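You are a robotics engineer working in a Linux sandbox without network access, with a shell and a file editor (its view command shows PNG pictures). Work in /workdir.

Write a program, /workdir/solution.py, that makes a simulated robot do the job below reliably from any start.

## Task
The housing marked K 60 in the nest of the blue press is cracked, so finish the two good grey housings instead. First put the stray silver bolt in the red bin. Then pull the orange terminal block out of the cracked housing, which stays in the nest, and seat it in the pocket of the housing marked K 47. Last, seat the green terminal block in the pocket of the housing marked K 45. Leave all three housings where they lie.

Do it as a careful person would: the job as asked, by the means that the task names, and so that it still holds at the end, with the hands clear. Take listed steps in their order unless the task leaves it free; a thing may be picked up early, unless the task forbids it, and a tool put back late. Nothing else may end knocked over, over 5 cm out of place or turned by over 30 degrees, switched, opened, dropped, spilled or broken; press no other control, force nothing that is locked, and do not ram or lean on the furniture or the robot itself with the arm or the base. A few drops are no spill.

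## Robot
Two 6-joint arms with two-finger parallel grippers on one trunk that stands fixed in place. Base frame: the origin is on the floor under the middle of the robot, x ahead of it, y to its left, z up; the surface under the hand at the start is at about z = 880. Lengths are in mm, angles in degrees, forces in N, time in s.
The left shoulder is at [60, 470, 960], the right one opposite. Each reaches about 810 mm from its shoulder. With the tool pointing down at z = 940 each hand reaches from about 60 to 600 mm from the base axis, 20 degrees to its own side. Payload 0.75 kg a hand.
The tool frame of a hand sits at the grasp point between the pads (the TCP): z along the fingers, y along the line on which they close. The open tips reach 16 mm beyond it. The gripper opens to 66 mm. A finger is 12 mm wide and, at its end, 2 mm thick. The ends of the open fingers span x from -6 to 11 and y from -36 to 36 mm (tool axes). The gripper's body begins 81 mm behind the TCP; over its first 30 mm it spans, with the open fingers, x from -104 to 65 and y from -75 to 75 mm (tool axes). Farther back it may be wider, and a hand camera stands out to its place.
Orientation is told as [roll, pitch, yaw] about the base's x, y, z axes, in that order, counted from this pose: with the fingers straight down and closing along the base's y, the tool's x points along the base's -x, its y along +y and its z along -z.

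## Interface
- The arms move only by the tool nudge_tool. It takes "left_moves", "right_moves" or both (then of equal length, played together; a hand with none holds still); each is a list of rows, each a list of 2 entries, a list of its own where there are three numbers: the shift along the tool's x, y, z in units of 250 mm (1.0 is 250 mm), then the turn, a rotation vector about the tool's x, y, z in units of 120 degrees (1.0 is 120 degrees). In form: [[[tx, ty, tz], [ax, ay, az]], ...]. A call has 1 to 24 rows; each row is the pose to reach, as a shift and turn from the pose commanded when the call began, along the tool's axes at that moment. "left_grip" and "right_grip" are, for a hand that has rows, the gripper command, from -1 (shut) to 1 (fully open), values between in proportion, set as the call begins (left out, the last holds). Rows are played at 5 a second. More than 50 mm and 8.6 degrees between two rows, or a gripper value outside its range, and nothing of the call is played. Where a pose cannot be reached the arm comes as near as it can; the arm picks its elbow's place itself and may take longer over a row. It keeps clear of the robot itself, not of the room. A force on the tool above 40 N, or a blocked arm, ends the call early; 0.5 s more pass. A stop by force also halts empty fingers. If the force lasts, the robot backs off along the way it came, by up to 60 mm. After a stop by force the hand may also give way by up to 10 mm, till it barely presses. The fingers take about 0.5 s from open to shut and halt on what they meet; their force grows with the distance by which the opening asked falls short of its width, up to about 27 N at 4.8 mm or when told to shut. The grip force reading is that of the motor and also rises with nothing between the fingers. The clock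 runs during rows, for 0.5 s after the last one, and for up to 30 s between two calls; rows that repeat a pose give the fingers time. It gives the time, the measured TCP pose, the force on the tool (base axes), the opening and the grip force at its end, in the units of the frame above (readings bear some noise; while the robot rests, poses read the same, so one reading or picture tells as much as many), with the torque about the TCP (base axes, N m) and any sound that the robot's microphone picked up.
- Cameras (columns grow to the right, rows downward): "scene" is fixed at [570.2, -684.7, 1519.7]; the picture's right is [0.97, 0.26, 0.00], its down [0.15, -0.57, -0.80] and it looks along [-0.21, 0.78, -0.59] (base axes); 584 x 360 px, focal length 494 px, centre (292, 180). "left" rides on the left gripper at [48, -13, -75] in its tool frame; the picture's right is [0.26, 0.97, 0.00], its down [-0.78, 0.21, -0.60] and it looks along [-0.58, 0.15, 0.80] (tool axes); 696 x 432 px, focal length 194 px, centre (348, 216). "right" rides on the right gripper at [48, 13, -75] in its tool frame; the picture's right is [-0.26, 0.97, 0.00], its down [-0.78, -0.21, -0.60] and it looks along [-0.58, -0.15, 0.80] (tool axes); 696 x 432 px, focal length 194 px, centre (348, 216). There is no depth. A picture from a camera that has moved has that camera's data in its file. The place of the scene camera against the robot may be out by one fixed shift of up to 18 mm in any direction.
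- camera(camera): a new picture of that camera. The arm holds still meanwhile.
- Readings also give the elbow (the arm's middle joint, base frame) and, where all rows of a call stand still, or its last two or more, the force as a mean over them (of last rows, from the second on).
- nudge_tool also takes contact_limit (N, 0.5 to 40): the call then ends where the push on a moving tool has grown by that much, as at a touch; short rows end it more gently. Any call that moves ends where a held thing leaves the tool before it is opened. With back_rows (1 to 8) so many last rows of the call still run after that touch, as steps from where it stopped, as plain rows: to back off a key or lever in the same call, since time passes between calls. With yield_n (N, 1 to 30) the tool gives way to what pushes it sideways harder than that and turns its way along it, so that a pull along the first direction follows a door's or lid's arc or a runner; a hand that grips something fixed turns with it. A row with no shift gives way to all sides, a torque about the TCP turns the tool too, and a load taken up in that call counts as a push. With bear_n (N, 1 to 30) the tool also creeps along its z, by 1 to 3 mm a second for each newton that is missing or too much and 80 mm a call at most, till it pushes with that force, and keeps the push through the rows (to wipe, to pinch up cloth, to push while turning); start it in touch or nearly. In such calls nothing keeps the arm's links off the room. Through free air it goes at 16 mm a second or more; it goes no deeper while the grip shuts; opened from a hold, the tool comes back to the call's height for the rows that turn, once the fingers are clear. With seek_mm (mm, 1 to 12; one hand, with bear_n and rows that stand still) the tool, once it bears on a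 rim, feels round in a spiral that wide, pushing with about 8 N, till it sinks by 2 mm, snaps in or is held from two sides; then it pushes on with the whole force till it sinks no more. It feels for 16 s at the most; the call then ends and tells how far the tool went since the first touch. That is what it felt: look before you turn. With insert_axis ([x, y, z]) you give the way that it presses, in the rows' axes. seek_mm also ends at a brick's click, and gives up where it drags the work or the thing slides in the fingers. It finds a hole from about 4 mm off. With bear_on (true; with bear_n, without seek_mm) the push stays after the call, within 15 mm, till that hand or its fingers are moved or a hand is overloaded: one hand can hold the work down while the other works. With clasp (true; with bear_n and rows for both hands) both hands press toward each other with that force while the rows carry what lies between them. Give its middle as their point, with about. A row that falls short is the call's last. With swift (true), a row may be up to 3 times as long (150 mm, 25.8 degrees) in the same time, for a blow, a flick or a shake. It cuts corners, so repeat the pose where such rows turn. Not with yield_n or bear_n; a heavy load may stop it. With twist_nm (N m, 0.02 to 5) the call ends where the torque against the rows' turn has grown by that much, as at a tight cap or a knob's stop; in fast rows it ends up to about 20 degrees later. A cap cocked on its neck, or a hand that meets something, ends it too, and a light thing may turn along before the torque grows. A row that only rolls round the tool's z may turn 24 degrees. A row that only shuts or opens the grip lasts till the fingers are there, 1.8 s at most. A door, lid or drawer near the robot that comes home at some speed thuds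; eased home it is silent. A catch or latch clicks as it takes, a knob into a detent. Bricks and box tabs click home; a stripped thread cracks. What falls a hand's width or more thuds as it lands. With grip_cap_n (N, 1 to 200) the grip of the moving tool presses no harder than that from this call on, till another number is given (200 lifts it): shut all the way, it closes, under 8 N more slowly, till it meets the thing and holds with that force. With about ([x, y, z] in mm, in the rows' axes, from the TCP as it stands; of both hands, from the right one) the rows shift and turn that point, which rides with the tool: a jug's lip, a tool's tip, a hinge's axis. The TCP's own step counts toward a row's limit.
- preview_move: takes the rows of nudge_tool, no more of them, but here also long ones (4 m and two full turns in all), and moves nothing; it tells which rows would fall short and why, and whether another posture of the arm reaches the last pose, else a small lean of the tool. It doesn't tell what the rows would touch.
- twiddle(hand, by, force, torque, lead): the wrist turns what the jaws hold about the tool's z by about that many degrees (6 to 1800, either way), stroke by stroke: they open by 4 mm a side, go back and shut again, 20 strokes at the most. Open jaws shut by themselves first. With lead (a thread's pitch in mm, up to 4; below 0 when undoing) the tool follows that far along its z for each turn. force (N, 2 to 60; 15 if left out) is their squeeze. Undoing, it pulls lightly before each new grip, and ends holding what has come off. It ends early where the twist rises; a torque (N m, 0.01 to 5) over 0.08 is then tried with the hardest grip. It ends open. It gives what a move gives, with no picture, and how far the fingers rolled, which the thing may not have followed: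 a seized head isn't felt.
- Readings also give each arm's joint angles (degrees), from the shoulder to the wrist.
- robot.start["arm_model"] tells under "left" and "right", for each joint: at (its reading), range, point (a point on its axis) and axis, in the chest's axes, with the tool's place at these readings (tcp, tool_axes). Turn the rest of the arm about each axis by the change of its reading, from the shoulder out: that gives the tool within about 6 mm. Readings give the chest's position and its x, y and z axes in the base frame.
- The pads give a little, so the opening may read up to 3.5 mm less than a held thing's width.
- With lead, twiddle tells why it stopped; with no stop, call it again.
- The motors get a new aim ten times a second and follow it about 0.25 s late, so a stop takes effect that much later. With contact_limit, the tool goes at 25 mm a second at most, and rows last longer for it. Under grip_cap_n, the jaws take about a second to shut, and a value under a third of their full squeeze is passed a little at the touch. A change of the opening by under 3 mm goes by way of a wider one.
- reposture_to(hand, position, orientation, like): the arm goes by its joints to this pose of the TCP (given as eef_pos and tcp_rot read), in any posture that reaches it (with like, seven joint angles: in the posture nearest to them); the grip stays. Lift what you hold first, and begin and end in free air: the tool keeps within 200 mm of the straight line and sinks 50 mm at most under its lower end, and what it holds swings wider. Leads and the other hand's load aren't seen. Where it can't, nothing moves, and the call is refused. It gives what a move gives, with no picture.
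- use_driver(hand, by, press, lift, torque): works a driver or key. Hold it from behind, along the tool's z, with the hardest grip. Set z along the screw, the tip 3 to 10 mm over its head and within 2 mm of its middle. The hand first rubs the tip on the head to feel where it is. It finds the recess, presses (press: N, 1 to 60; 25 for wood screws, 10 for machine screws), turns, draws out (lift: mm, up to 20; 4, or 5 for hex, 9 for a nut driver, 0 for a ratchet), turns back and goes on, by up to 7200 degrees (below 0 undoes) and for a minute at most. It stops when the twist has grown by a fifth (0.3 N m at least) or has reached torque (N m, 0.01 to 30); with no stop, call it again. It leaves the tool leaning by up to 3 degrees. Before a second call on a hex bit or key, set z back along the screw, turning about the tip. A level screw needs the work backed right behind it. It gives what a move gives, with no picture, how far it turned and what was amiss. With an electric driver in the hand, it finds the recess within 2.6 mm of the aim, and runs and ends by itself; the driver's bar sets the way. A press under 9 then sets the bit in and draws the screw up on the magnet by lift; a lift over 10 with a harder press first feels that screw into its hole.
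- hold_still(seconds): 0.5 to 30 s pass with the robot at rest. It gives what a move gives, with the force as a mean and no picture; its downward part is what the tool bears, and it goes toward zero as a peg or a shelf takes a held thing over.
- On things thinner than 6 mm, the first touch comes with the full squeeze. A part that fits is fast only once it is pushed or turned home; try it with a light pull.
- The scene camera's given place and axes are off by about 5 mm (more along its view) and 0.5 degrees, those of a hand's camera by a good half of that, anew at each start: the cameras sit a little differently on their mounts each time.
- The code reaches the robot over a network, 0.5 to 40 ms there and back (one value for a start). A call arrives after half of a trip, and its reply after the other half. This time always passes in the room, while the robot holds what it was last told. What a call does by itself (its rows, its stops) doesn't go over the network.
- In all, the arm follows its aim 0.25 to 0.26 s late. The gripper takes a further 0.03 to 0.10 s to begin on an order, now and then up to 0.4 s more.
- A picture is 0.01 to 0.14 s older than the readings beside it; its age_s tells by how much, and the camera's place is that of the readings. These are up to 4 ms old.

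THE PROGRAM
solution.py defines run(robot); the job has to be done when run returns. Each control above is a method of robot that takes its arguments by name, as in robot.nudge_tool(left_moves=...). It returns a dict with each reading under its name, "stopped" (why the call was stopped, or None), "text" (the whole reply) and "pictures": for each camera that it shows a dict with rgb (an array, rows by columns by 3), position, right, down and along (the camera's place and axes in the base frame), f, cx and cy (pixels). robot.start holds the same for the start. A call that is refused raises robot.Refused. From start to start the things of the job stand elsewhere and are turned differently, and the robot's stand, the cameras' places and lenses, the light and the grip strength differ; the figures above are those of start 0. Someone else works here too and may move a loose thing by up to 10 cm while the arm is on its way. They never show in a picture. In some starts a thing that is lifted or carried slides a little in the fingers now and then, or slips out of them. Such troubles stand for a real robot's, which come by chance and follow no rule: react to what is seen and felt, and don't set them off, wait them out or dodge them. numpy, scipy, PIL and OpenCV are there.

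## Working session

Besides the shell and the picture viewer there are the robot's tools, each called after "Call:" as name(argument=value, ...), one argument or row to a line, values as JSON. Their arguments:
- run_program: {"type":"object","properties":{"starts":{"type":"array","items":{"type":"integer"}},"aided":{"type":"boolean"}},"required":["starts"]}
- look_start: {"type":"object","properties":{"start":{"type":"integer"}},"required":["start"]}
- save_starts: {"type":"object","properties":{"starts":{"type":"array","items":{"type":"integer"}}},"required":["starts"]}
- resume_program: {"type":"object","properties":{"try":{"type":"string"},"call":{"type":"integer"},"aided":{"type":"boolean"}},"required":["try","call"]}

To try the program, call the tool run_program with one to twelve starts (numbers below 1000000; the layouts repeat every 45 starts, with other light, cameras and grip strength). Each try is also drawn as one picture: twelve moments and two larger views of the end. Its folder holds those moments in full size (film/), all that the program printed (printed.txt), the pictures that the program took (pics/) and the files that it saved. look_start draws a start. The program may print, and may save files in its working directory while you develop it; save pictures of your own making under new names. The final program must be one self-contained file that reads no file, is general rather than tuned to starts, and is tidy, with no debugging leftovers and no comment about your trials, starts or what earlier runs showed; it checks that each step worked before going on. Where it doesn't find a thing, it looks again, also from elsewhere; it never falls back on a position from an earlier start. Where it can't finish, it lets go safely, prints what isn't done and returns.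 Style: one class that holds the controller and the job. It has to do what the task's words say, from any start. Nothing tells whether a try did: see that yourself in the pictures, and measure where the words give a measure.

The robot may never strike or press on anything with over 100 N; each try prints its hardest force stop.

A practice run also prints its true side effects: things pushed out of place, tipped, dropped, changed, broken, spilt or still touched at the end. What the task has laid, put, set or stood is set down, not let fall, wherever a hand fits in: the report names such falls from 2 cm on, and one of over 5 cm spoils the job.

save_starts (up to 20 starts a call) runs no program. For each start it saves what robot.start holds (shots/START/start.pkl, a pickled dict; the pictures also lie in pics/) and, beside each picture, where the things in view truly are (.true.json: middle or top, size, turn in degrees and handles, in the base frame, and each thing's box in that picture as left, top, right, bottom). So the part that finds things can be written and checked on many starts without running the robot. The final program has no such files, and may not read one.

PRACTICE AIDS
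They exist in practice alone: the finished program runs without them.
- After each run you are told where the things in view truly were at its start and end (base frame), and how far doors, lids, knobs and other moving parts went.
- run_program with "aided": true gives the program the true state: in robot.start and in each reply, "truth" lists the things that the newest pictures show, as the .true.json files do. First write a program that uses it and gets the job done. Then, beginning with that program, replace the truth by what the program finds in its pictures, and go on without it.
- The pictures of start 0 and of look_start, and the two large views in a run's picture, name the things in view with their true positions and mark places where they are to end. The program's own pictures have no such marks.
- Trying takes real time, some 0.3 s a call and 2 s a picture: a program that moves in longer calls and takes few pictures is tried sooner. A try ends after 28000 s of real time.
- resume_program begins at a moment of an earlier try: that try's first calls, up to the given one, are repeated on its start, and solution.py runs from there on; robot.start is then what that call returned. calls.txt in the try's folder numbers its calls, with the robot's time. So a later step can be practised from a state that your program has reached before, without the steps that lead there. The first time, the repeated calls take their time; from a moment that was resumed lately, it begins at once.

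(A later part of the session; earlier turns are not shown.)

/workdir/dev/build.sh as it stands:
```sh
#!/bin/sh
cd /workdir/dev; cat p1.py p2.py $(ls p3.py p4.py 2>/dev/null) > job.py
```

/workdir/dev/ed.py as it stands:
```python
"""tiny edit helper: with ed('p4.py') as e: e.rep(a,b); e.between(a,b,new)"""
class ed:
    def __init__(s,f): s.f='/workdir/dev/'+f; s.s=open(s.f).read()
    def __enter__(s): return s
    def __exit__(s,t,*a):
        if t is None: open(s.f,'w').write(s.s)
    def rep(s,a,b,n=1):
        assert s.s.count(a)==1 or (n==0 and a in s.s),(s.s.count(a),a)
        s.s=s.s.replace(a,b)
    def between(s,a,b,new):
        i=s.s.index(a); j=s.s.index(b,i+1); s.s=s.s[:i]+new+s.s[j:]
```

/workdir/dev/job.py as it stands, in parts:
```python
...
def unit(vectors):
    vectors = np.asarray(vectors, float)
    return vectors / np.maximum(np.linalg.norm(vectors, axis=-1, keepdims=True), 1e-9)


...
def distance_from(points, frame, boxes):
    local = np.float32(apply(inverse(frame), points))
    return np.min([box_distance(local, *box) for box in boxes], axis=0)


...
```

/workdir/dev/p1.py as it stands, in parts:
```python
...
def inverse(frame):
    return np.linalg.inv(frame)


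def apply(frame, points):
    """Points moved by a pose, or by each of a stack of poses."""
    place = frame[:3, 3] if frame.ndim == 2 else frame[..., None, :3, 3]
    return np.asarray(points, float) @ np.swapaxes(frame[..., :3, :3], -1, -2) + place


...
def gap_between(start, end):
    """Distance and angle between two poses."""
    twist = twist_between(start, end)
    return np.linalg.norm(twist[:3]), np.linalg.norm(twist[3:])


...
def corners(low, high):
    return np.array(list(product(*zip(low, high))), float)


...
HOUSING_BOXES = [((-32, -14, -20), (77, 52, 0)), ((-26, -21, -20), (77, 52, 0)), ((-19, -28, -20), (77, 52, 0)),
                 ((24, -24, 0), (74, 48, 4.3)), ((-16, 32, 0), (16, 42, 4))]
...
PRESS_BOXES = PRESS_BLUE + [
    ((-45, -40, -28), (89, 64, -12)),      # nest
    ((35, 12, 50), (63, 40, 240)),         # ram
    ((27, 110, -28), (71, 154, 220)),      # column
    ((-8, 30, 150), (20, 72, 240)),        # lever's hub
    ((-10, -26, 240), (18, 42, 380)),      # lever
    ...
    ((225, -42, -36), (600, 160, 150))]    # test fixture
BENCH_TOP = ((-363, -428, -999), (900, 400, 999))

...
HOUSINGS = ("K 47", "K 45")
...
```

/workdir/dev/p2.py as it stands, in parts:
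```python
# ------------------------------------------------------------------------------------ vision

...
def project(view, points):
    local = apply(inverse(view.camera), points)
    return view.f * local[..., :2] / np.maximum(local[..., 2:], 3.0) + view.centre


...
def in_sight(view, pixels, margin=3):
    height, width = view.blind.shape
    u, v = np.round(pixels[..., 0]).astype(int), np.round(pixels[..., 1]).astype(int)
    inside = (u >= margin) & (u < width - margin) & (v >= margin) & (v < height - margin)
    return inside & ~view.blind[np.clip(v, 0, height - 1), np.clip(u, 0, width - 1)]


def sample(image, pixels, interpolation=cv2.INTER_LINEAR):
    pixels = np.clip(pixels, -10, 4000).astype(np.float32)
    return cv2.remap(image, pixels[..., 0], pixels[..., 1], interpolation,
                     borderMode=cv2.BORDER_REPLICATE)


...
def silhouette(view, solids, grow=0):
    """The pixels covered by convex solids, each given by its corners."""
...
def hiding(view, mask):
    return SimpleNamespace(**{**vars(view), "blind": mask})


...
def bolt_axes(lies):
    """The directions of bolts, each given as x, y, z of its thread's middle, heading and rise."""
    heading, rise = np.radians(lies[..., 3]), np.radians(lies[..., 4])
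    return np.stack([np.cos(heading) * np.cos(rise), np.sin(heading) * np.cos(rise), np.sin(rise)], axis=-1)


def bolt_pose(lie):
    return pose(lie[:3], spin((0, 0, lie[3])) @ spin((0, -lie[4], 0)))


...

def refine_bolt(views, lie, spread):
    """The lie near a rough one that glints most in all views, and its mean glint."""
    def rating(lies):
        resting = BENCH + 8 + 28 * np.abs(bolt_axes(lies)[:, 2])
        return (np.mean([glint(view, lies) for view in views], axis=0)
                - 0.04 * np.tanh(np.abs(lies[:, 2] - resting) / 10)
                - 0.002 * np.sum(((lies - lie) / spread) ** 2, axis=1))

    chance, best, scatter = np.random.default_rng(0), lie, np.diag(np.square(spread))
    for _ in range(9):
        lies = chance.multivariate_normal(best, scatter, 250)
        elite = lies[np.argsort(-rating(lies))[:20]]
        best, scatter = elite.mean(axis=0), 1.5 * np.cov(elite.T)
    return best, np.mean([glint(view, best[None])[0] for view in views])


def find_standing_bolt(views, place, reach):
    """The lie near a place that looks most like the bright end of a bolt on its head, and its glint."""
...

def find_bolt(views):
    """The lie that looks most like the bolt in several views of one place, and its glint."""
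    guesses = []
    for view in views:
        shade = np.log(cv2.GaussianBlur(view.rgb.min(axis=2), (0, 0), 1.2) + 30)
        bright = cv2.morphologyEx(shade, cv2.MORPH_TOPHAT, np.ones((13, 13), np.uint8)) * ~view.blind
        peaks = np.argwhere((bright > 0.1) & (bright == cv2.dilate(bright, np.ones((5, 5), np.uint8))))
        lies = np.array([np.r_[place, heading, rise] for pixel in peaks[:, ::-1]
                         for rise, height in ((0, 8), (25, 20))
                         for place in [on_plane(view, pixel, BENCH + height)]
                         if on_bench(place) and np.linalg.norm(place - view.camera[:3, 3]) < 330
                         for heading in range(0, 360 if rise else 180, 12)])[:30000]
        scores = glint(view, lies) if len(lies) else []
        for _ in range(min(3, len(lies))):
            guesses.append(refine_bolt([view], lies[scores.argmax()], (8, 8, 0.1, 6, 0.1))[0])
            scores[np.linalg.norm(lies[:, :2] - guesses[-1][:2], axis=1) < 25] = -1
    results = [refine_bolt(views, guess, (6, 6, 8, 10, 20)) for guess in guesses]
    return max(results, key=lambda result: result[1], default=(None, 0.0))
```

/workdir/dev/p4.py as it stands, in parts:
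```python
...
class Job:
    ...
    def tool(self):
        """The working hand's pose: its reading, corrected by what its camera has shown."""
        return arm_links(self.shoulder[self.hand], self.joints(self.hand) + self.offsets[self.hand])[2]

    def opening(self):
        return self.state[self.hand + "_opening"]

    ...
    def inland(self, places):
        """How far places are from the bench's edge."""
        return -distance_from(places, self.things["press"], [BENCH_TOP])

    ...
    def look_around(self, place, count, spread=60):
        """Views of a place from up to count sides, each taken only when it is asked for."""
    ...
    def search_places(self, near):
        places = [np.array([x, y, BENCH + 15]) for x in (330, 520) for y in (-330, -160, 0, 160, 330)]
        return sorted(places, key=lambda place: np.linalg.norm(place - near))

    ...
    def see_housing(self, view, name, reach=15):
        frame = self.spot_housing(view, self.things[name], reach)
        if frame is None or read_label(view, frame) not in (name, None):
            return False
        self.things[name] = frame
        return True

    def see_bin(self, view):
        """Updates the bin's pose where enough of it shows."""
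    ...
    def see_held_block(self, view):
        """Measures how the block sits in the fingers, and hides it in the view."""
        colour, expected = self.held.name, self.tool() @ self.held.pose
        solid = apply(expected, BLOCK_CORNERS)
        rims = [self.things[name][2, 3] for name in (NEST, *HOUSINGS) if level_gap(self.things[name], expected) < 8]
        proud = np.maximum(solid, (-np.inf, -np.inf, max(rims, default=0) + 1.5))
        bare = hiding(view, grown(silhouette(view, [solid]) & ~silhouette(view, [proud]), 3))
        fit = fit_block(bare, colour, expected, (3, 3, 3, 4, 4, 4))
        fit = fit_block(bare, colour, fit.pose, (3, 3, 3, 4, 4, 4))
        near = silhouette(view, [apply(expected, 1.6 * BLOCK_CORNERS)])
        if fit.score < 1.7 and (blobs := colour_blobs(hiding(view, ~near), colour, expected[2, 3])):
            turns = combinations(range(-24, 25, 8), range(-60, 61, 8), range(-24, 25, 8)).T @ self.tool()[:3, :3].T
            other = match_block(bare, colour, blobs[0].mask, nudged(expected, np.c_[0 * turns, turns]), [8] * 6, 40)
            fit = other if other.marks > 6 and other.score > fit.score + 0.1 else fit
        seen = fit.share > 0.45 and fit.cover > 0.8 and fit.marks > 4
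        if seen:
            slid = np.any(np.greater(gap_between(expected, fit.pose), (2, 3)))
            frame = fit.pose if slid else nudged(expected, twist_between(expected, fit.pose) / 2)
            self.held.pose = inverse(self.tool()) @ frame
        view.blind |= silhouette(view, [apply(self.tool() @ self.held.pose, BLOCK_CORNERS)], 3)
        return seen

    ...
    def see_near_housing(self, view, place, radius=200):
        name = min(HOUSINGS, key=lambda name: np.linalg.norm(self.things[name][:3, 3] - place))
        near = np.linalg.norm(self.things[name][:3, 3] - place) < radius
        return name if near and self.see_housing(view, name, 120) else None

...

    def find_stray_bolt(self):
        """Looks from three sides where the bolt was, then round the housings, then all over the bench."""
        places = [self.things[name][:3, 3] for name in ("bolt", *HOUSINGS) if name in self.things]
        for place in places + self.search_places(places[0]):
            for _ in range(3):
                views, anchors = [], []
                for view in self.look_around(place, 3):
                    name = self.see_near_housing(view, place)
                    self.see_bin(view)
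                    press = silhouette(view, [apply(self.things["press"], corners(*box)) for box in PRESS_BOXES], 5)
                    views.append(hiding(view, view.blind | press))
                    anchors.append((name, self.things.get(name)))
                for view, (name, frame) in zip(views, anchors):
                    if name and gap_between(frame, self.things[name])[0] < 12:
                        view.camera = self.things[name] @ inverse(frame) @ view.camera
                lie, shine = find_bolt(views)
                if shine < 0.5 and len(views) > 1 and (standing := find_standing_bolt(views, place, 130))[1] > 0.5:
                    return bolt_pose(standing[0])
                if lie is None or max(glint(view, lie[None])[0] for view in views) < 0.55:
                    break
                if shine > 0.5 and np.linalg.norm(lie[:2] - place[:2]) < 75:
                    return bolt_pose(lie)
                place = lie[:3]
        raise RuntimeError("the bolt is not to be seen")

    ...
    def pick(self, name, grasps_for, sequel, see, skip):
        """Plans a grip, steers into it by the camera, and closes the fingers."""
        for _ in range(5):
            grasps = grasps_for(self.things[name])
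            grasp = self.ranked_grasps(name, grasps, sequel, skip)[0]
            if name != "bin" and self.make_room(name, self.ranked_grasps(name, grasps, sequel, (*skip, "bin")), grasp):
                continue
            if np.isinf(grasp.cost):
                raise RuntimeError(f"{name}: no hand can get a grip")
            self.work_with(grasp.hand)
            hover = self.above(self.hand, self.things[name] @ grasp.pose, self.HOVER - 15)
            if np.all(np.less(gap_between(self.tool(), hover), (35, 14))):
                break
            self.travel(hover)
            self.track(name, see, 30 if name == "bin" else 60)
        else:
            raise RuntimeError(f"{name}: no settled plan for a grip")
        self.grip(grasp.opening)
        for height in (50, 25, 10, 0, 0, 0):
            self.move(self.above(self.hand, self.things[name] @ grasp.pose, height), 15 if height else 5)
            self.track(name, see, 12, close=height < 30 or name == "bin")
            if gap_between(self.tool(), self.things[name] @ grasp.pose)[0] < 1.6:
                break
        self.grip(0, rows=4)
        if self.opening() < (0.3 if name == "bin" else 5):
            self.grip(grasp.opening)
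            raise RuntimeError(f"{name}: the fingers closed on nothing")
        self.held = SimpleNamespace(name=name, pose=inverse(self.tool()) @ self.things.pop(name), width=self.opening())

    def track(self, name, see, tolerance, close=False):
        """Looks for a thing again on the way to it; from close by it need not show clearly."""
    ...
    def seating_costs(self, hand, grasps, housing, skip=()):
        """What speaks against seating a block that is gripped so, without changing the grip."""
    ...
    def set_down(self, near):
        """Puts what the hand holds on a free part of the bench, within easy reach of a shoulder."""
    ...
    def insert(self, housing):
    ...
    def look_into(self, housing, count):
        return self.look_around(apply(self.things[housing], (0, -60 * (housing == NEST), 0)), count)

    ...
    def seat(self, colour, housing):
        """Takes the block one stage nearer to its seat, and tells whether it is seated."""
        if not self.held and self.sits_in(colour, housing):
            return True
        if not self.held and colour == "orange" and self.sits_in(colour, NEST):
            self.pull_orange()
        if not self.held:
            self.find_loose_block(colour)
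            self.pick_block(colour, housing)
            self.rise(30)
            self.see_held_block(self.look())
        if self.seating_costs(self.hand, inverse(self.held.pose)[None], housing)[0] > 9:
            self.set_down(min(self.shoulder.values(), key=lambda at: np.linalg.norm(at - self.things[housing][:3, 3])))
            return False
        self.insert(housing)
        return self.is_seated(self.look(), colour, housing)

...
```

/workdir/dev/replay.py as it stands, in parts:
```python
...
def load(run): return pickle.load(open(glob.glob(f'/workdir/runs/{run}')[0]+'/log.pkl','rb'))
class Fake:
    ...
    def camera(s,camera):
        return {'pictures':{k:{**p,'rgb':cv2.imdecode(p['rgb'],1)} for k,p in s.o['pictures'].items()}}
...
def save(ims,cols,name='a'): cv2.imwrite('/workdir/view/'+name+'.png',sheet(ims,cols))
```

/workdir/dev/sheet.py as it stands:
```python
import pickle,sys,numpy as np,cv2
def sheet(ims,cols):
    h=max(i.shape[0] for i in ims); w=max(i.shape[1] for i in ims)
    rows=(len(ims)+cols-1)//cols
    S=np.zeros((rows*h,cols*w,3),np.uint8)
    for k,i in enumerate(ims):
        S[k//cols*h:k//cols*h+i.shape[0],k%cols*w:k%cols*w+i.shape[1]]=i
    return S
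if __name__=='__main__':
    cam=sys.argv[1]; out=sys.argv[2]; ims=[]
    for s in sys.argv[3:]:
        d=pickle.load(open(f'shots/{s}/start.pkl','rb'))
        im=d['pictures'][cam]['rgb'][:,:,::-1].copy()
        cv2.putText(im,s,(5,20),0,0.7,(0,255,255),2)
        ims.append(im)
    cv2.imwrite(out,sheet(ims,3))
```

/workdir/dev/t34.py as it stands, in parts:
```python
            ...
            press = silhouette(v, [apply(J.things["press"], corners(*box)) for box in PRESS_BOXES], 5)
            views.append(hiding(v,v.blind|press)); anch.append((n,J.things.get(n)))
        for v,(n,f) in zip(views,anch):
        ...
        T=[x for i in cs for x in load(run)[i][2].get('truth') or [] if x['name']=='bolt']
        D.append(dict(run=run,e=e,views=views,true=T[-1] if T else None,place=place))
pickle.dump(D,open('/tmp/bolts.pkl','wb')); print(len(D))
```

```bash
cd /workdir/dev; cat > t35.py <<'E'
from replay import *
D=pickle.load(open('/tmp/bolts.pkl','rb'))
out=[]
def strip(v,lie):
    ax=bolt_axes(lie); ac=unit(np.cross(ax,lie[:3]-v.camera[:3,3])); a,b=np.meshgrid(np.arange(-45,45,1.),np.arange(-14,14,1.))
    px=project(v,lie[:3]+a[...,None]*ax+b[...,None]*ac); return np.clip(sample(v.rgb,px),0,255).astype(np.uint8)[...,::-1]
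P,N=[],[]
for d in D:
    for v in d['views']: v.rgb=v.rgb.astype(np.float32)
    lie,s=find_bolt(d['views']); d['lie']=lie
    if lie is not None:
        ok=d['true'] is None and d['run']<'019' or d['true'] is not None and np.linalg.norm(lie[:3]-d['true']['centre'])<32
        im=np.hstack([strip(v,lie) for v in d['views']]+[np.zeros((28,40,3),np.uint8)]); cv2.putText(im,'%.2f'%s,(272,11),0,0.4,(0,255,255)); cv2.putText(im,d['run'][1:3]+'/'+d['run'][9:],(272,25),0,0.35,(0,255,255))
        (P if ok else N).append((s,im)); out.append((d['run'],d['e'],lie,ok))
    for v in d['views']: v.rgb=None
P.sort(key=lambda x:x[0]); N.sort(key=lambda x:-x[0]); print([round(p[0],2) for p in P],[round(p[0],2) for p in N[:12]],sep='\n')
pickle.dump(out,open('/tmp/lies.pkl','wb'))
ims=[p[1] for p in P[:36]]+[p[1]*0 for p in P[:4]]+[p[1] for p in N[:28]]
save([np.pad(i,((2,2),(0,4),(0,0))) for i in ims],4)
E
time python t35.py | sed 's/np.float..//g'
```

```text
[(0.16), (0.17), (0.18), (0.18), (0.3), (0.3), (0.34), (0.39), (0.39), (0.41), (0.41), (0.44), (0.44), (0.45), (0.46), (0.48), (0.48), (0.49), (0.5), (0.53), (0.55), (0.56), (0.59), (0.59), (0.6), (0.6), (0.61), (0.63), (0.64), (0.66), (0.68), (0.71), (0.72), (0.73), (0.73), (0.73), (0.75), (0.75), (0.76), (0.76), (0.76), (0.77), (0.77), (0.78), (0.78), (0.79), (0.8), (0.81), (0.81), (0.81), (0.81), (0.81), (0.83), (0.83), (0.86), (0.9), (0.91)]
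[(0.41), (0.4), (0.36), (0.34), (0.32), (0.3), (0.28), (0.28), (0.28), (0.27), (0.27), (0.27)]
real	2m32.155s
user	2m30.349s
sys	0m1.792s
```

View /workdir/view/a.png

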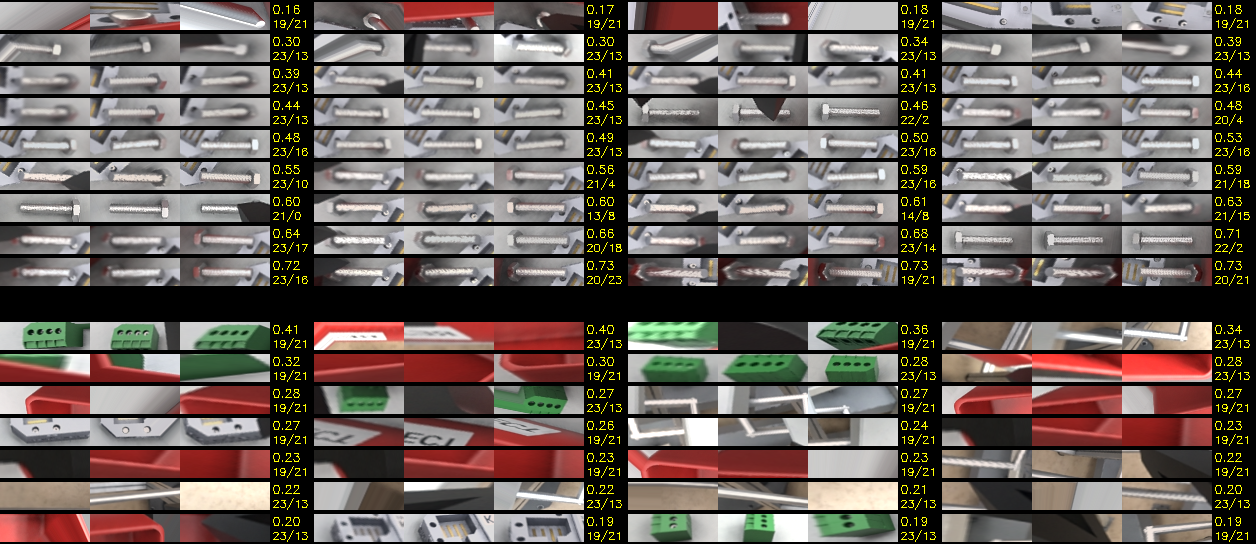

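```bash
cd /workdir/dev; sed -i 's/views.append(hiding(v,v.blind|press));/bench=silhouette(v,[apply(J.things["press"],corners((-363,-428,-50),(900,400,-30)))]); views.append(hiding(v,v.blind|press|~bench));/' t34.py; python t34.py; cat > t36.py <<'E'
from replay import *
import sys
SC,FL,SP,BE=map(float,sys.argv[1:5])
def glint(view, lies):
    axes = bolt_axes(lies)
    across = unit(np.cross(axes, lies[:, :3] - view.camera[:3, 3]))
    steps = np.array(list(product(np.arange(-39, 40, 2), (-FL, -1, 1, FL))), float)
    pixels = project(view, lies[:, None, :3] + steps @ np.stack([axes, across], axis=1))
    rgb=sample(view.rgb, pixels).reshape(len(lies), 10, 4, 4,3)
    shade = np.log(rgb.min(axis=4) + 30)
    grey=np.clip((0.45-(np.log(rgb.max(axis=4)+30)-shade)[...,1:3].mean(axis=(2,3)))/0.2,0,1)
    seen = in_sight(view, pixels).reshape(shade.shape)[..., 1:3].all(axis=(2, 3))
    middle, flanks = shade[..., 1:3].mean(axis=(2, 3)), shade[..., ::3].mean(axis=2)
    ridge = np.tanh((middle - 0.7 * flanks.max(axis=2) - 0.3 * flanks.min(axis=2)) / SC) * seen*grey
    speckle = np.tanh(np.abs(np.diff(shade[..., 1:3], axis=2)).mean(axis=(2, 3)) / SP)
    thread = (ridge * speckle)[:, 2:8]
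    beyond = np.maximum(ridge[:, [0, 1, 8, 9]], 0).mean(axis=1)
    return (thread.mean(axis=1) + np.sort(thread, axis=1)[:, 1]) / 2 - BE * beyond
job.glint=glint
exec(open('t35.py').read().split('\n',1)[1].replace("save([np.pad(i,((2,2),(0,4),(0,0))) for i in ims],4)","save([np.pad(i,((2,2),(0,4),(0,0))) for i in ims],4,sys.argv[5])"))
E
export OMP_NUM_THREADS=1 OPENBLAS_NUM_THREADS=1; (python t36.py 0.4 4.7 0.03 0.6 a > /tmp/o1 & python t36.py 0.25 4.7 0.02 0.5 b > /tmp/o2; wait); cat /tmp/o1 /tmp/o2 | sed 's/np.float..//g;s/[()]//g'
```

```text
94
[0.13, 0.14, 0.15, 0.15, 0.15, 0.18, 0.21, 0.25, 0.3, 0.3, 0.31, 0.32, 0.32, 0.33, 0.34, 0.39, 0.39, 0.41, 0.41, 0.44, 0.44, 0.45, 0.46, 0.48, 0.48, 0.49, 0.5, 0.53, 0.55, 0.56, 0.59, 0.59, 0.6, 0.6, 0.61, 0.63, 0.64, 0.66, 0.68, 0.71, 0.71, 0.72, 0.74, 0.74, 0.75, 0.75, 0.76, 0.76, 0.77, 0.77, 0.78, 0.78, 0.79, 0.8, 0.81, 0.81, 0.81, 0.81, 0.81, 0.81, 0.83, 0.83, 0.86, 0.9, 0.91]
[0.29, 0.29, 0.27, 0.27, 0.25, 0.22, 0.21, 0.2, 0.19, 0.19, 0.19, 0.18]
[0.25, 0.27, 0.27, 0.27, 0.27, 0.36, 0.43, 0.46, 0.49, 0.49, 0.49, 0.51, 0.52, 0.55, 0.59, 0.6, 0.61, 0.61, 0.62, 0.64, 0.67, 0.67, 0.67, 0.68, 0.71, 0.73, 0.75, 0.75, 0.79, 0.79, 0.8, 0.81, 0.82, 0.83, 0.83, 0.84, 0.84, 0.84, 0.85, 0.86, 0.86, 0.87, 0.87, 0.87, 0.88, 0.88, 0.88, 0.89, 0.89, 0.9, 0.91, 0.91, 0.91, 0.92, 0.92, 0.93, 0.93, 0.94, 0.94, 0.94, 0.94, 0.95, 0.97, 0.98]
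[0.51, 0.42, 0.41, 0.38, 0.37, 0.34, 0.33, 0.33, 0.32, 0.32, 0.31, 0.31]
```

View /workdir/view/b.png

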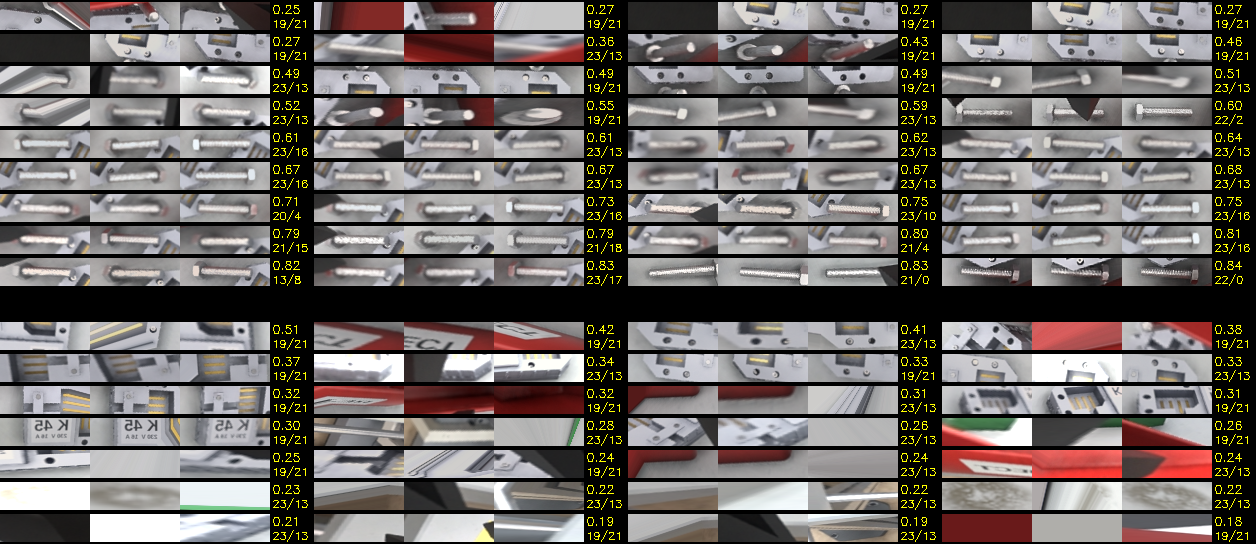

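```bash
cd /workdir/dev; cat > /tmp/e.py <<'E'
from ed import ed
with ed('p1.py') as e:
    e.rep('BENCH_TOP = ((-363, -428, -999), (900, 400, 999))','BENCH_TOP = ((-363, -428, -50), (900, 400, -30))\nBENCH_SHADOW = ((-363, -428, -999), (900, 400, 999))')
with ed('p2.py') as e:
    e.between('def glint(','def refine_bolt','''def glint(view, lies):
    """How much each lie looks like a thread: a bright, grey, speckled ridge of the right length."""
    axes = bolt_axes(lies)
    across = unit(np.cross(axes, lies[:, :3] - view.camera[:3, 3]))
    steps = np.array(list(product(np.arange(-39, 40, 2), (-4.7, -1, 1, 4.7))), float)
    pixels = project(view, lies[:, None, :3] + steps @ np.stack([axes, across], axis=1))
    channels = np.log(np.array(cv2.split(sample(view.rgb, pixels))) + 30).reshape(3, -1, 10, 4, 4)
    shade = channels.min(axis=0)
    tinge = (channels.max(axis=0) - shade)[..., 1:3].mean(axis=(2, 3))
    seen = in_sight(view, pixels).reshape(shade.shape)[..., 1:3].all(axis=(2, 3))
    middle, flanks = shade[..., 1:3].mean(axis=(2, 3)), shade[..., ::3].mean(axis=2)
    ridge = np.tanh((middle - 0.7 * flanks.max(axis=2) - 0.3 * flanks.min(axis=2)) / 0.28)
    ridge *= seen * np.clip((0.45 - tinge) / 0.2, 0, 1)
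    speckle = np.tanh(np.abs(np.diff(shade[..., 1:3], axis=2)).mean(axis=(2, 3)) / 0.02)
    thread = (ridge * speckle)[:, 2:8]
    beyond = np.maximum(ridge[:, [0, 1, 8, 9]], 0).mean(axis=1)
    return (thread.mean(axis=1) + np.sort(thread, axis=1)[:, 1]) / 2 - 0.55 * beyond


''')
    e.rep('''def find_bolt(views):
    """The lie that looks most like the bolt in several views of one place, and its glint."""
''','''def find_bolt(views, housings):
    """The lie outside the housings that looks most like the bolt in several views, and its glint."""
''')
    e.rep('''    return max(results, key=lambda result: result[1], default=(None, 0.0))''','''    results = [(lie, shine) for lie, shine in results
               if all(distance_from(lie[:3], frame, HOUSING_BOXES[:3]) > 2.5 for frame in housings)]
    return max(results, key=lambda result: result[1], default=(None, 0.0))''')
with ed('p4.py') as e:
    e.rep('[BENCH_TOP])','[BENCH_SHADOW])')
    e.between('    def find_stray_bolt','    # ------------------------------------------------------','''    def bench_views(self, place):
        """Three views of the bench around a place, brought into line by a housing where one shows."""
        views, anchors = [], []
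        for view in self.look_around(place, 3):
            name = self.see_near_housing(view, place)
            self.see_bin(view)
            bench, *press = (apply(self.things["press"], corners(*box)) for box in (BENCH_TOP, *PRESS_BOXES))
            views.append(hiding(view, view.blind | silhouette(view, press, 5) | ~silhouette(view, [bench], 10)))
            anchors.append((name, self.things.get(name)))
        for view, (name, frame) in zip(views, anchors):
            if name and gap_between(frame, self.things[name])[0] < 12:
                view.camera = self.things[name] @ inverse(frame) @ view.camera
        return views

    def find_stray_bolt(self):
        """Looks where the bolt was, then round the housings, then all over the bench."""
        places = [self.things[name][:3, 3] for name in ("bolt", *HOUSINGS) if name in self.things]
        for place in places + self.search_places(places[0]):
            for _ in range(3):
                views = self.bench_views(place)
                lie, shine = find_bolt(views, [self.things[name] for name in HOUSINGS])
                if shine < 0.6 and len(views) > 1:
                    standing, gleam = find_standing_bolt(views, place, 130)
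                    if gleam > 0.5:
                        return bolt_pose(standing)
                if lie is None or max(glint(view, lie[None])[0] for view in views) < 0.5:
                    break
                if shine > 0.45 and np.linalg.norm(lie[:2] - place[:2]) < 75:
                    return bolt_pose(lie)
                place = lie[:3]
        raise RuntimeError("the bolt is not to be seen")

''')
E
PYTHONPATH=. python /tmp/e.py; sh build.sh; sed -i 's/place=place))/place=place,H=[J.things[h] for h in HOUSINGS]))/; s/(900,400,-30)))\])/(900,400,-30)))],10)/' t34.py; sed -i "s/find_bolt(d\['views'\])/find_bolt(d['views'],d['H']); st=find_standing_bolt(d['views'],d['place'],130)[1]; st>0.3 and print(d['run'],d['e'],round(s,2),round(st,2))/" t35.py; python t34.py; python t35.py | sed 's/np.float..//g;s/[()]//g'
```

```text
94
019_start21 43 0.26 0.98
019_start21 57 0.28 0.95
019_start21 116 0.49 0.98
019_start21 129 0.33 0.97
019_start21 164 0.4 0.38
[0.16, 0.21, 0.21, 0.21, 0.28, 0.32, 0.33, 0.34, 0.38, 0.45, 0.47, 0.49, 0.5, 0.55, 0.55, 0.57, 0.59, 0.61, 0.63, 0.64, 0.64, 0.65, 0.69, 0.7, 0.7, 0.72, 0.73, 0.77, 0.77, 0.78, 0.78, 0.8, 0.81, 0.81, 0.82, 0.82, 0.82, 0.82, 0.83, 0.83, 0.84, 0.85, 0.85, 0.86, 0.86, 0.87, 0.87, 0.87, 0.88, 0.88, 0.89, 0.89, 0.89, 0.91, 0.91, 0.91, 0.91, 0.92, 0.93, 0.93, 0.94, 0.96, 0.97]
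[0.44, 0.4, 0.32, 0.28, 0.28, 0.27, 0.27, 0.27, 0.27, 0.26, 0.24, 0.23]
```

```bash
cd /workdir/dev; cat > /tmp/e.py <<'E'
from ed import ed
with ed('p4.py') as e:
    e.rep('seen = fit.share > 0.45 and fit.cover > 0.8 and fit.marks > 4','seen = fit.share > 0.45 and fit.cover > min(0.8, 1.35 - fit.share) and fit.marks > 4')
    e.rep('''        self.held = SimpleNamespace(name=name, pose=inverse(self.tool()) @ self.things.pop(name), width=self.opening())
''','''        self.held = SimpleNamespace(name=name, pose=inverse(self.tool()) @ self.things.pop(name),
                                    width=self.opening(), tries=0)
''')
    e.between('        if self.seating_costs(self.hand, inverse(self.held.pose)[None]','        self.insert(housing)','''        self.held.tries += 1
        in_vain = self.held.tries > 3
        if in_vain or self.seating_costs(self.hand, inverse(self.held.pose)[None], housing)[0] > 9:
            self.set_down(min(self.shoulder.values(), key=lambda at: np.linalg.norm(at - self.things[housing][:3, 3])))
            if in_vain and not any(self.see_housing(view, housing, 130) for view in self.look_into(housing, 3)):
                raise RuntimeError(f"{housing} is not to be seen")
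            return False
''')
E
PYTHONPATH=. python /tmp/e.py; sh build.sh; python -c "import job"
```

```text
(no output)
```

Call:
run_program(
  starts=[13,14,20,22,24,25,27,29],
  aided=true,
)

```text
start 13: the program ran to its end; ended at 333 s after 247 calls; force stops 0; side effects: none; picture: runs/024_start13/film.png
truly, at the start (base frame, mm): bolt middle [424.0, -260.0, 899.0], turned -118.0 degrees; red reject bin middle [351.0, -98.0, 920.0], turned -89.0 degrees; terminal block middle [658.0, -128.0, 931.0], turned -90.0 degrees; K 47 pocket top [418.0, -309.0, 888.0], turned -90.0 degrees; terminal block middle [480.0, 17.0, 893.0], turned 77.0 degrees; K 45 pocket top [308.0, 100.0, 888.0], turned -39.0 degrees; switch housing middle [430.0, -331.0, 892.0], turned -90.0 degrees; press lever middle [679.0, -132.0, 1196.0], turned to -0.0 degrees (shut 0.0, open 70.0); switch housing middle [333.0, 95.0, 892.0], turned -39.0 degrees; press ram middle [684.0, -177.0, 1074.0], slid to -0.0 (shut -1.0, open 52.0)
truly, at the end (base frame, mm): bolt middle [353.0, -102.0, 892.0], turned -117.0 degrees; red reject bin middle [356.0, -100.0, 920.0], turned -89.0 degrees; terminal block middle [419.0, -310.0, 901.0], turned -90.0 degrees; K 47 pocket top [420.0, -309.0, 888.0], turned -90.0 degrees; terminal block middle [311.0, 101.0, 901.0], turned -39.0 degrees; K 45 pocket top [310.0, 101.0, 888.0], turned -40.0 degrees; switch housing middle [432.0, -331.0, 892.0], turned -90.0 degrees; test fixture clamp middle [638.0, -613.0, 1064.0], turned to 0.0 degrees (shut 90.0, open 0.0); test fixture tilting table middle [693.0, -587.0, 1010.0], turned to 0.0 degrees (shut 0.0, open 65.0); switch housing middle [335.0, 96.0, 892.0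], turned -40.0 degrees
truly, parts that move: press lever turns from 0 (shut) to 70 (open) degrees: -0 at the start, -0 to -0 on the way, -0 at the end; press ram slides from -1 (shut) to 52 (open) mm: -0 at the start, -0 to -0 on the way, -0 at the end; test fixture clamp turns from 90 (shut) to 0 (open) degrees: 0 at the start, 0 to 0 on the way, 0 at the end; test fixture tilting table turns from 0 (shut) to 65 (open) degrees: 0 at the start, 0 to 0 on the way, 0 at the end; marking die slides from 0 (shut) to 11 (open) mm: -0 at the start, -0 to -0 on the way, -0 at the end
Setback: K 45: the pocket has moved, or the block has turned in the fingers
Setback: K 45: the pocket has moved, or the block has turned in the fingers
Setback: K 45: the pocket has moved, or the block has turned in the fingers
The job is done.

start 14: the program ran to its end; ended at 348 s after 263 calls; force stops 0; side effects: none; picture: runs/024_start14/film.png
truly, at the start (base frame, mm): bolt middle [424.0, -160.0, 899.0], turned -118.0 degrees; red reject bin middle [421.0, -18.0, 920.0], turned 1.0 degrees; terminal block middle [658.0, -28.0, 931.0], turned -90.0 degrees; K 47 pocket top [418.0, -209.0, 888.0], turned -90.0 degrees; terminal block middle [553.0, 76.0, 893.0], turned 118.0 degrees; K 45 pocket top [440.0, 277.0, 888.0], turned -8.0 degrees; switch housing middle [430.0, -231.0, 892.0], turned -90.0 degrees; switch housing middle [463.0, 286.0, 892.0], turned -8.0 degrees; press lever middle [679.0, -32.0, 1196.0], turned to -0.0 degrees (shut 0.0, open 70.0); press ram middle [684.0, -77.0, 1074.0], slid to -0.0 (shut -1.0, open 52.0)
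truly, at the end (base frame, mm): bolt middle [425.0, -29.0, 892.0], turned -85.0 degrees; red reject bin middle [423.0, -17.0, 920.0], turned 0.0 degrees; terminal block middle [420.0, -208.0, 901.0], turned -91.0 degrees; K 47 pocket top [419.0, -209.0, 888.0], turned -91.0 degrees; terminal block middle [443.0, 276.0, 901.0], turned -8.0 degrees; K 45 pocket top [444.0, 276.0, 888.0], turned -8.0 degrees; switch housing middle [467.0, 285.0, 892.0], turned -8.0 degrees; test fixture clamp middle [638.0, -513.0, 1064.0], turned to 0.0 degrees (shut 90.0, open 0.0); switch housing middle [431.0, -231.0, 892.0], turned -91.0 degrees; test fixture tilting table middle [693.0, -487.0, 1010.0], turned to 0.0 degrees (shut 0.0, open 65.0)
truly, parts that move: press lever turns from 0 (shut) to 70 (open) degrees: -0 at the start, -0 to -0 on the way, -0 at the end; press ram slides from -1 (shut) to 52 (open) mm: -0 at the start, -0 to -0 on the way, -0 at the end; test fixture tilting table turns from 0 (shut) to 65 (open) degrees: 0 at the start, 0 to 0 on the way, 0 at the end; marking die slides from 0 (shut) to 11 (open) mm: -0 at the start, -0 to -0 on the way, -0 at the end; test fixture clamp spindle slides from 0 (shut) to 8 (open) mm: 0 at the start, 0 to 0 on the way, 0 at the end; test fixture clamp turns from 90 (shut) to 0 (open) degrees: 0 at the start, 0 to 0 on the way, 0 at the end
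Setback: green: not where it was
The job is done.

start 20: the program ran to its end; ended at 212 s after 149 calls; force stops 0; side effects: none; picture: runs/024_start20/film.png
truly, at the start (base frame, mm): bolt middle [424.0, -160.0, 899.0], turned -118.0 degrees; red reject bin middle [407.0, -11.0, 920.0], turned -7.0 degrees; terminal block middle [658.0, -28.0, 931.0], turned -90.0 degrees; K 47 pocket top [418.0, -209.0, 888.0], turned -90.0 degrees; terminal block middle [568.0, 196.0, 893.0], turned 100.0 degrees; K 45 pocket top [380.0, 207.0, 888.0], turned -68.0 degrees; switch housing middle [399.0, 191.0, 892.0], turned -68.0 degrees; switch housing middle [430.0, -231.0, 892.0], turned -90.0 degrees; press lever middle [679.0, -32.0, 1196.0], turned to -0.0 degrees (shut 0.0, open 70.0); press ram middle [684.0, -77.0, 1074.0], slid to -0.0 (shut -1.0, open 52.0)
truly, at the end (base frame, mm): bolt middle [306.0, 23.0, 892.0], turned -124.0 degrees; red reject bin middle [316.0, 25.0, 920.0], turned -6.0 degrees; terminal block middle [418.0, -209.0, 901.0], turned -90.0 degrees; K 47 pocket top [418.0, -209.0, 888.0], turned -90.0 degrees; terminal block middle [380.0, 205.0, 901.0], turned -69.0 degrees; K 45 pocket top [380.0, 205.0, 888.0], turned -69.0 degrees; test fixture clamp middle [638.0, -513.0, 1064.0], turned to 0.0 degrees (shut 90.0, open 0.0); test fixture clamp spindle middle [638.0, -498.0, 1044.0], slid to 0.0 (shut 0.0, open 8.0); switch housing middle [430.0, -231.0, 892.0], turned -90.0 degrees; switch housing middle [399.0, 189.0, 892.0], turned -69.0 degrees; test fixture tilting table middle [693.0, -487.0, 1010.0], turned to 0.0 degrees (shut 0.0, open 65.0)
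truly, parts that move: press lever turns from 0 (shut) to 70 (open) degrees: -0 at the start, -0 to -0 on the way, -0 at the end; press ram slides from -1 (shut) to 52 (open) mm: -0 at the start, -0 to -0 on the way, -0 at the end; test fixture clamp turns from 90 (shut) to 0 (open) degrees: 0 at the start, 0 to 0 on the way, 0 at the end; test fixture tilting table turns from 0 (shut) to 65 (open) degrees: 0 at the start, 0 to 0 on the way, 0 at the end; marking die slides from 0 (shut) to 11 (open) mm: -0 at the start, -0 to -0 on the way, -0 at the end; test fixture clamp spindle slides from 0 (shut) to 8 (open) mm: 0 at the start, 0 to 0 on the way, 0 at the end
The job is done.

start 22: the program ran to its end; ended at 200 s after 158 calls; force stops 0; side effects: none; picture: runs/024_start22/film.png
truly, at the start (base frame, mm): bolt middle [424.0, -210.0, 899.0], turned -118.0 degrees; red reject bin middle [412.0, -43.0, 920.0], turned -163.0 degrees; terminal block middle [658.0, -78.0, 931.0], turned -90.0 degrees; K 47 pocket top [418.0, -259.0, 888.0], turned -90.0 degrees; terminal block middle [563.0, 149.0, 893.0], turned -98.0 degrees; K 45 pocket top [420.0, 161.0, 888.0], turned 101.0 degrees; switch housing middle [430.0, -281.0, 892.0], turned -90.0 degrees; press ram middle [684.0, -127.0, 1074.0], slid to -0.0 (shut -1.0, open 52.0); press lever middle [679.0, -82.0, 1196.0], turned to -0.0 degrees (shut 0.0, open 70.0); switch housing middle [404.0, 180.0, 892.0], turned 101.0 degrees; cracked housing middle [670.0, -100.0, 922.0], turned -90.0 degrees
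truly, at the end (base frame, mm): bolt middle [413.0, -47.0, 892.0], turned -98.0 degrees; red reject bin middle [412.0, -43.0, 920.0], turned -163.0 degrees; terminal block middle [421.0, -258.0, 901.0], turned -90.0 degrees; K 47 pocket top [420.0, -257.0, 888.0], turned -90.0 degrees; terminal block middle [420.0, 163.0, 901.0], turned 102.0 degrees; K 45 pocket top [420.0, 164.0, 888.0], turned 102.0 degrees; switch housing middle [432.0, -279.0, 892.0], turned -90.0 degrees; test fixture clamp middle [638.0, -563.0, 1064.0], turned to 0.0 degrees (shut 90.0, open 0.0); switch housing middle [404.0, 183.0, 892.0], turned 102.0 degrees; test fixture tilting table middle [693.0, -537.0, 1010.0], turned to 0.0 degrees (shut 0.0, open 65.0)
truly, parts that move: press ram slides from -1 (shut) to 52 (open) mm: -0 at the start, -0 to -0 on the way, -0 at the end; press lever turns from 0 (shut) to 70 (open) degrees: -0 at the start, -0 to -0 on the way, -0 at the end; test fixture tilting table turns from 0 (shut) to 65 (open) degrees: 0 at the start, 0 to 0 on the way, 0 at the end; marking die slides from 0 (shut) to 11 (open) mm: -0 at the start, -0 to -0 on the way, -0 at the end; test fixture clamp turns from 90 (shut) to 0 (open) degrees: 0 at the start, 0 to 0 on the way, 0 at the end; test fixture clamp pad slides from 0 (shut) to 3 (open) mm: -0 at the start, -0 to -0 on the way, -0 at the end
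The job is done.

start 24: the program ran to its end; ended at 285 s after 218 calls; force stops 1, the hardest at 40 N; side effects: none; picture: runs/024_start24/film.png
truly, at the start (base frame, mm): bolt middle [424.0, -210.0, 899.0], turned -118.0 degrees; red reject bin middle [325.0, -93.0, 920.0], turned 178.0 degrees; terminal block middle [658.0, -78.0, 931.0], turned -90.0 degrees; K 47 pocket top [418.0, -259.0, 888.0], turned -90.0 degrees; terminal block middle [517.0, 26.0, 893.0], turned 151.0 degrees; K 45 pocket top [307.0, 201.0, 888.0], turned -77.0 degrees; switch housing middle [324.0, 182.0, 892.0], turned -77.0 degrees; switch housing middle [430.0, -281.0, 892.0], turned -90.0 degrees; press ram middle [684.0, -127.0, 1074.0], slid to -0.0 (shut -1.0, open 52.0); press lever middle [679.0, -82.0, 1196.0], turned to -0.0 degrees (shut 0.0, open 70.0)
truly, at the end (base frame, mm): bolt middle [327.0, -98.0, 892.0], turned -90.0 degrees; red reject bin middle [324.0, -94.0, 920.0], turned 178.0 degrees; terminal block middle [418.0, -260.0, 901.0], turned -90.0 degrees; K 47 pocket top [419.0, -260.0, 888.0], turned -90.0 degrees; terminal block middle [307.0, 202.0, 901.0], turned -77.0 degrees; K 45 pocket top [307.0, 202.0, 888.0], turned -77.0 degrees; switch housing middle [431.0, -282.0, 892.0], turned -90.0 degrees; test fixture clamp middle [638.0, -563.0, 1064.0], turned to 0.0 degrees (shut 90.0, open 0.0); switch housing middle [324.0, 183.0, 892.0], turned -77.0 degrees; test fixture tilting table middle [693.0, -537.0, 1010.0], turned to 0.0 degrees (shut 0.0, open 65.0)
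truly, parts that move: press ram slides from -1 (shut) to 52 (open) mm: -0 at the start, -0 to -0 on the way, -0 at the end; press lever turns from 0 (shut) to 70 (open) degrees: -0 at the start, -0 to -0 on the way, -0 at the end; test fixture tilting table turns from 0 (shut) to 65 (open) degrees: 0 at the start, 0 to 0 on the way, 0 at the end; marking die slides from 0 (shut) to 11 (open) mm: -0 at the start, -0 to -0 on the way, -0 at the end; test fixture clamp turns from 90 (shut) to 0 (open) degrees: 0 at the start, 0 to 0 on the way, 0 at the end
Setback: orange: slipped out of the fingers
Setback: stopped in row 1 (left hand): the force on the tool passed its limit at 40 N (the readings are from after the stop); the commanded pose is now the measured one
The job is done.

start 25: the program ran to its end; ended at 205 s after 148 calls; force stops 0; side effects: none; picture: runs/024_start25/film.png
truly, at the start (base frame, mm): bolt middle [424.0, -160.0, 899.0], turned -118.0 degrees; red reject bin middle [317.0, -1.0, 920.0], turned -178.0 degrees; terminal block middle [658.0, -28.0, 931.0], turned -90.0 degrees; K 47 pocket top [418.0, -209.0, 888.0], turned -90.0 degrees; terminal block middle [535.0, 96.0, 893.0], turned 98.0 degrees; K 45 pocket top [306.0, 190.0, 888.0], turned -94.0 degrees; switch housing middle [317.0, 167.0, 892.0], turned -94.0 degrees; switch housing middle [430.0, -231.0, 892.0], turned -90.0 degrees; press ram middle [684.0, -77.0, 1074.0], slid to -0.0 (shut -1.0, open 52.0); press lever middle [679.0, -32.0, 1196.0], turned to -0.0 degrees (shut 0.0, open 70.0); cracked housing middle [670.0, -50.0, 922.0], turned -90.0 degrees
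truly, at the end (base frame, mm): bolt middle [316.0, -5.0, 892.0], turned -113.0 degrees; red reject bin middle [317.0, -1.0, 920.0], turned -178.0 degrees; terminal block middle [420.0, -208.0, 901.0], turned -90.0 degrees; K 47 pocket top [419.0, -209.0, 888.0], turned -90.0 degrees; terminal block middle [306.0, 190.0, 901.0], turned -94.0 degrees; K 45 pocket top [307.0, 190.0, 888.0], turned -94.0 degrees; test fixture clamp middle [638.0, -513.0, 1064.0], turned to 0.0 degrees (shut 90.0, open 0.0); switch housing middle [431.0, -231.0, 892.0], turned -90.0 degrees; switch housing middle [317.0, 167.0, 892.0], turned -94.0 degrees; test fixture tilting table middle [693.0, -487.0, 1010.0], turned to 0.0 degrees (shut 0.0, open 65.0)
truly, parts that move: press ram slides from -1 (shut) to 52 (open) mm: -0 at the start, -0 to -0 on the way, -0 at the end; press lever turns from 0 (shut) to 70 (open) degrees: -0 at the start, -0 to -0 on the way, -0 at the end; test fixture tilting table turns from 0 (shut) to 65 (open) degrees: 0 at the start, 0 to 0 on the way, 0 at the end; marking die slides from 0 (shut) to 11 (open) mm: -0 at the start, -0 to -0 on the way, -0 at the end; test fixture clamp turns from 90 (shut) to 0 (open) degrees: 0 at the start, 0 to 0 on the way, 0 at the end
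The job is done.

start 27: the program ran to its end; ended at 263 s after 204 calls; force stops 0; side effects: none; picture: runs/024_start27/film.png
truly, at the start (base frame, mm): bolt middle [424.0, -160.0, 899.0], turned -118.0 degrees; red reject bin middle [430.0, 15.0, 920.0], turned -131.0 degrees; terminal block middle [658.0, -28.0, 931.0], turned -90.0 degrees; K 47 pocket top [418.0, -209.0, 888.0], turned -90.0 degrees; terminal block middle [617.0, 187.0, 893.0], turned -40.0 degrees; K 45 pocket top [438.0, 242.0, 888.0], turned 150.0 degrees; switch housing middle [413.0, 243.0, 892.0], turned 150.0 degrees; switch housing middle [430.0, -231.0, 892.0], turned -90.0 degrees; press lever middle [679.0, -32.0, 1196.0], turned to -0.0 degrees (shut 0.0, open 70.0); press ram middle [684.0, -77.0, 1074.0], slid to -0.0 (shut -1.0, open 52.0)
truly, at the end (base frame, mm): bolt middle [446.0, 19.0, 893.0], turned -156.0 degrees; red reject bin middle [429.0, 15.0, 920.0], turned -131.0 degrees; terminal block middle [420.0, -207.0, 901.0], turned -90.0 degrees; K 47 pocket top [419.0, -208.0, 888.0], turned -90.0 degrees; terminal block middle [438.0, 242.0, 901.0], turned 149.0 degrees; K 45 pocket top [438.0, 242.0, 888.0], turned 150.0 degrees; test fixture clamp middle [638.0, -513.0, 1064.0], turned to 0.0 degrees (shut 90.0, open 0.0); test fixture clamp spindle middle [638.0, -498.0, 1044.0], slid to 0.0 (shut 0.0, open 8.0); switch housing middle [413.0, 243.0, 892.0], turned 150.0 degrees; switch housing middle [431.0, -230.0, 892.0], turned -90.0 degrees; test fixture tilting table middle [693.0, -487.0, 1010.0], turned to 0.0 degrees (shut 0.0, open 65.0)
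truly, parts that move: press lever turns from 0 (shut) to 70 (open) degrees: -0 at the start, -0 to -0 on the way, -0 at the end; press ram slides from -1 (shut) to 52 (open) mm: -0 at the start, -0 to -0 on the way, -0 at the end; test fixture clamp turns from 90 (shut) to 0 (open) degrees: 0 at the start, 0 to 0 on the way, 0 at the end; test fixture tilting table turns from 0 (shut) to 65 (open) degrees: 0 at the start, 0 to 0 on the way, 0 at the end; marking die slides from 0 (shut) to 11 (open) mm: -0 at the start, -0 to -0 on the way, -0 at the end; test fixture clamp spindle slides from 0 (shut) to 8 (open) mm: 0 at the start, 0 to 0 on the way, 0 at the end
The job is done.

start 29: the program ran to its end; ended at 207 s after 156 calls; force stops 0; side effects: none; picture: runs/024_start29/film.png
truly, at the start (base frame, mm): bolt middle [424.0, -160.0, 899.0], turned -118.0 degrees; red reject bin middle [358.0, -4.0, 920.0], turned -164.0 degrees; terminal block middle [658.0, -28.0, 931.0], turned -90.0 degrees; K 47 pocket top [418.0, -209.0, 888.0], turned -90.0 degrees; terminal block middle [561.0, 124.0, 893.0], turned 92.0 degrees; K 45 pocket top [433.0, 198.0, 888.0], turned -40.0 degrees; switch housing middle [430.0, -231.0, 892.0], turned -90.0 degrees; switch housing middle [458.0, 193.0, 892.0], turned -40.0 degrees; press lever middle [679.0, -32.0, 1196.0], turned to -0.0 degrees (shut 0.0, open 70.0); press ram middle [684.0, -77.0, 1074.0], slid to -0.0 (shut -1.0, open 52.0)
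truly, at the end (base frame, mm): bolt middle [356.0, -10.0, 892.0], turned -130.0 degrees; red reject bin middle [358.0, -4.0, 920.0], turned -164.0 degrees; terminal block middle [418.0, -205.0, 901.0], turned -90.0 degrees; K 47 pocket top [417.0, -206.0, 888.0], turned -90.0 degrees; terminal block middle [435.0, 196.0, 901.0], turned -42.0 degrees; K 45 pocket top [435.0, 197.0, 888.0], turned -41.0 degrees; test fixture clamp middle [638.0, -513.0, 1064.0], turned to 0.0 degrees (shut 90.0, open 0.0); test fixture clamp spindle middle [638.0, -498.0, 1044.0], slid to 0.0 (shut 0.0, open 8.0); switch housing middle [429.0, -228.0, 892.0], turned -90.0 degrees; switch housing middle [459.0, 191.0, 892.0], turned -41.0 degrees; test fixture tilting table middle [693.0, -487.0, 1010.0], turned to 0.0 degrees (shut 0.0, open 65.0)
truly, parts that move: press lever turns from 0 (shut) to 70 (open) degrees: -0 at the start, -0 to -0 on the way, -0 at the end; press ram slides from -1 (shut) to 52 (open) mm: -0 at the start, -0 to -0 on the way, -0 at the end; test fixture clamp turns from 90 (shut) to 0 (open) degrees: 0 at the start, 0 to 0 on the way, 0 at the end; test fixture tilting table turns from 0 (shut) to 65 (open) degrees: 0 at the start, 0 to 0 on the way, 0 at the end; marking die slides from 0 (shut) to 11 (open) mm: -0 at the start, -0 to -0 on the way, -0 at the end; test fixture clamp spindle slides from 0 (shut) to 8 (open) mm: 0 at the start, 0 to 0 on the way, 0 at the end
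The job is done.
```

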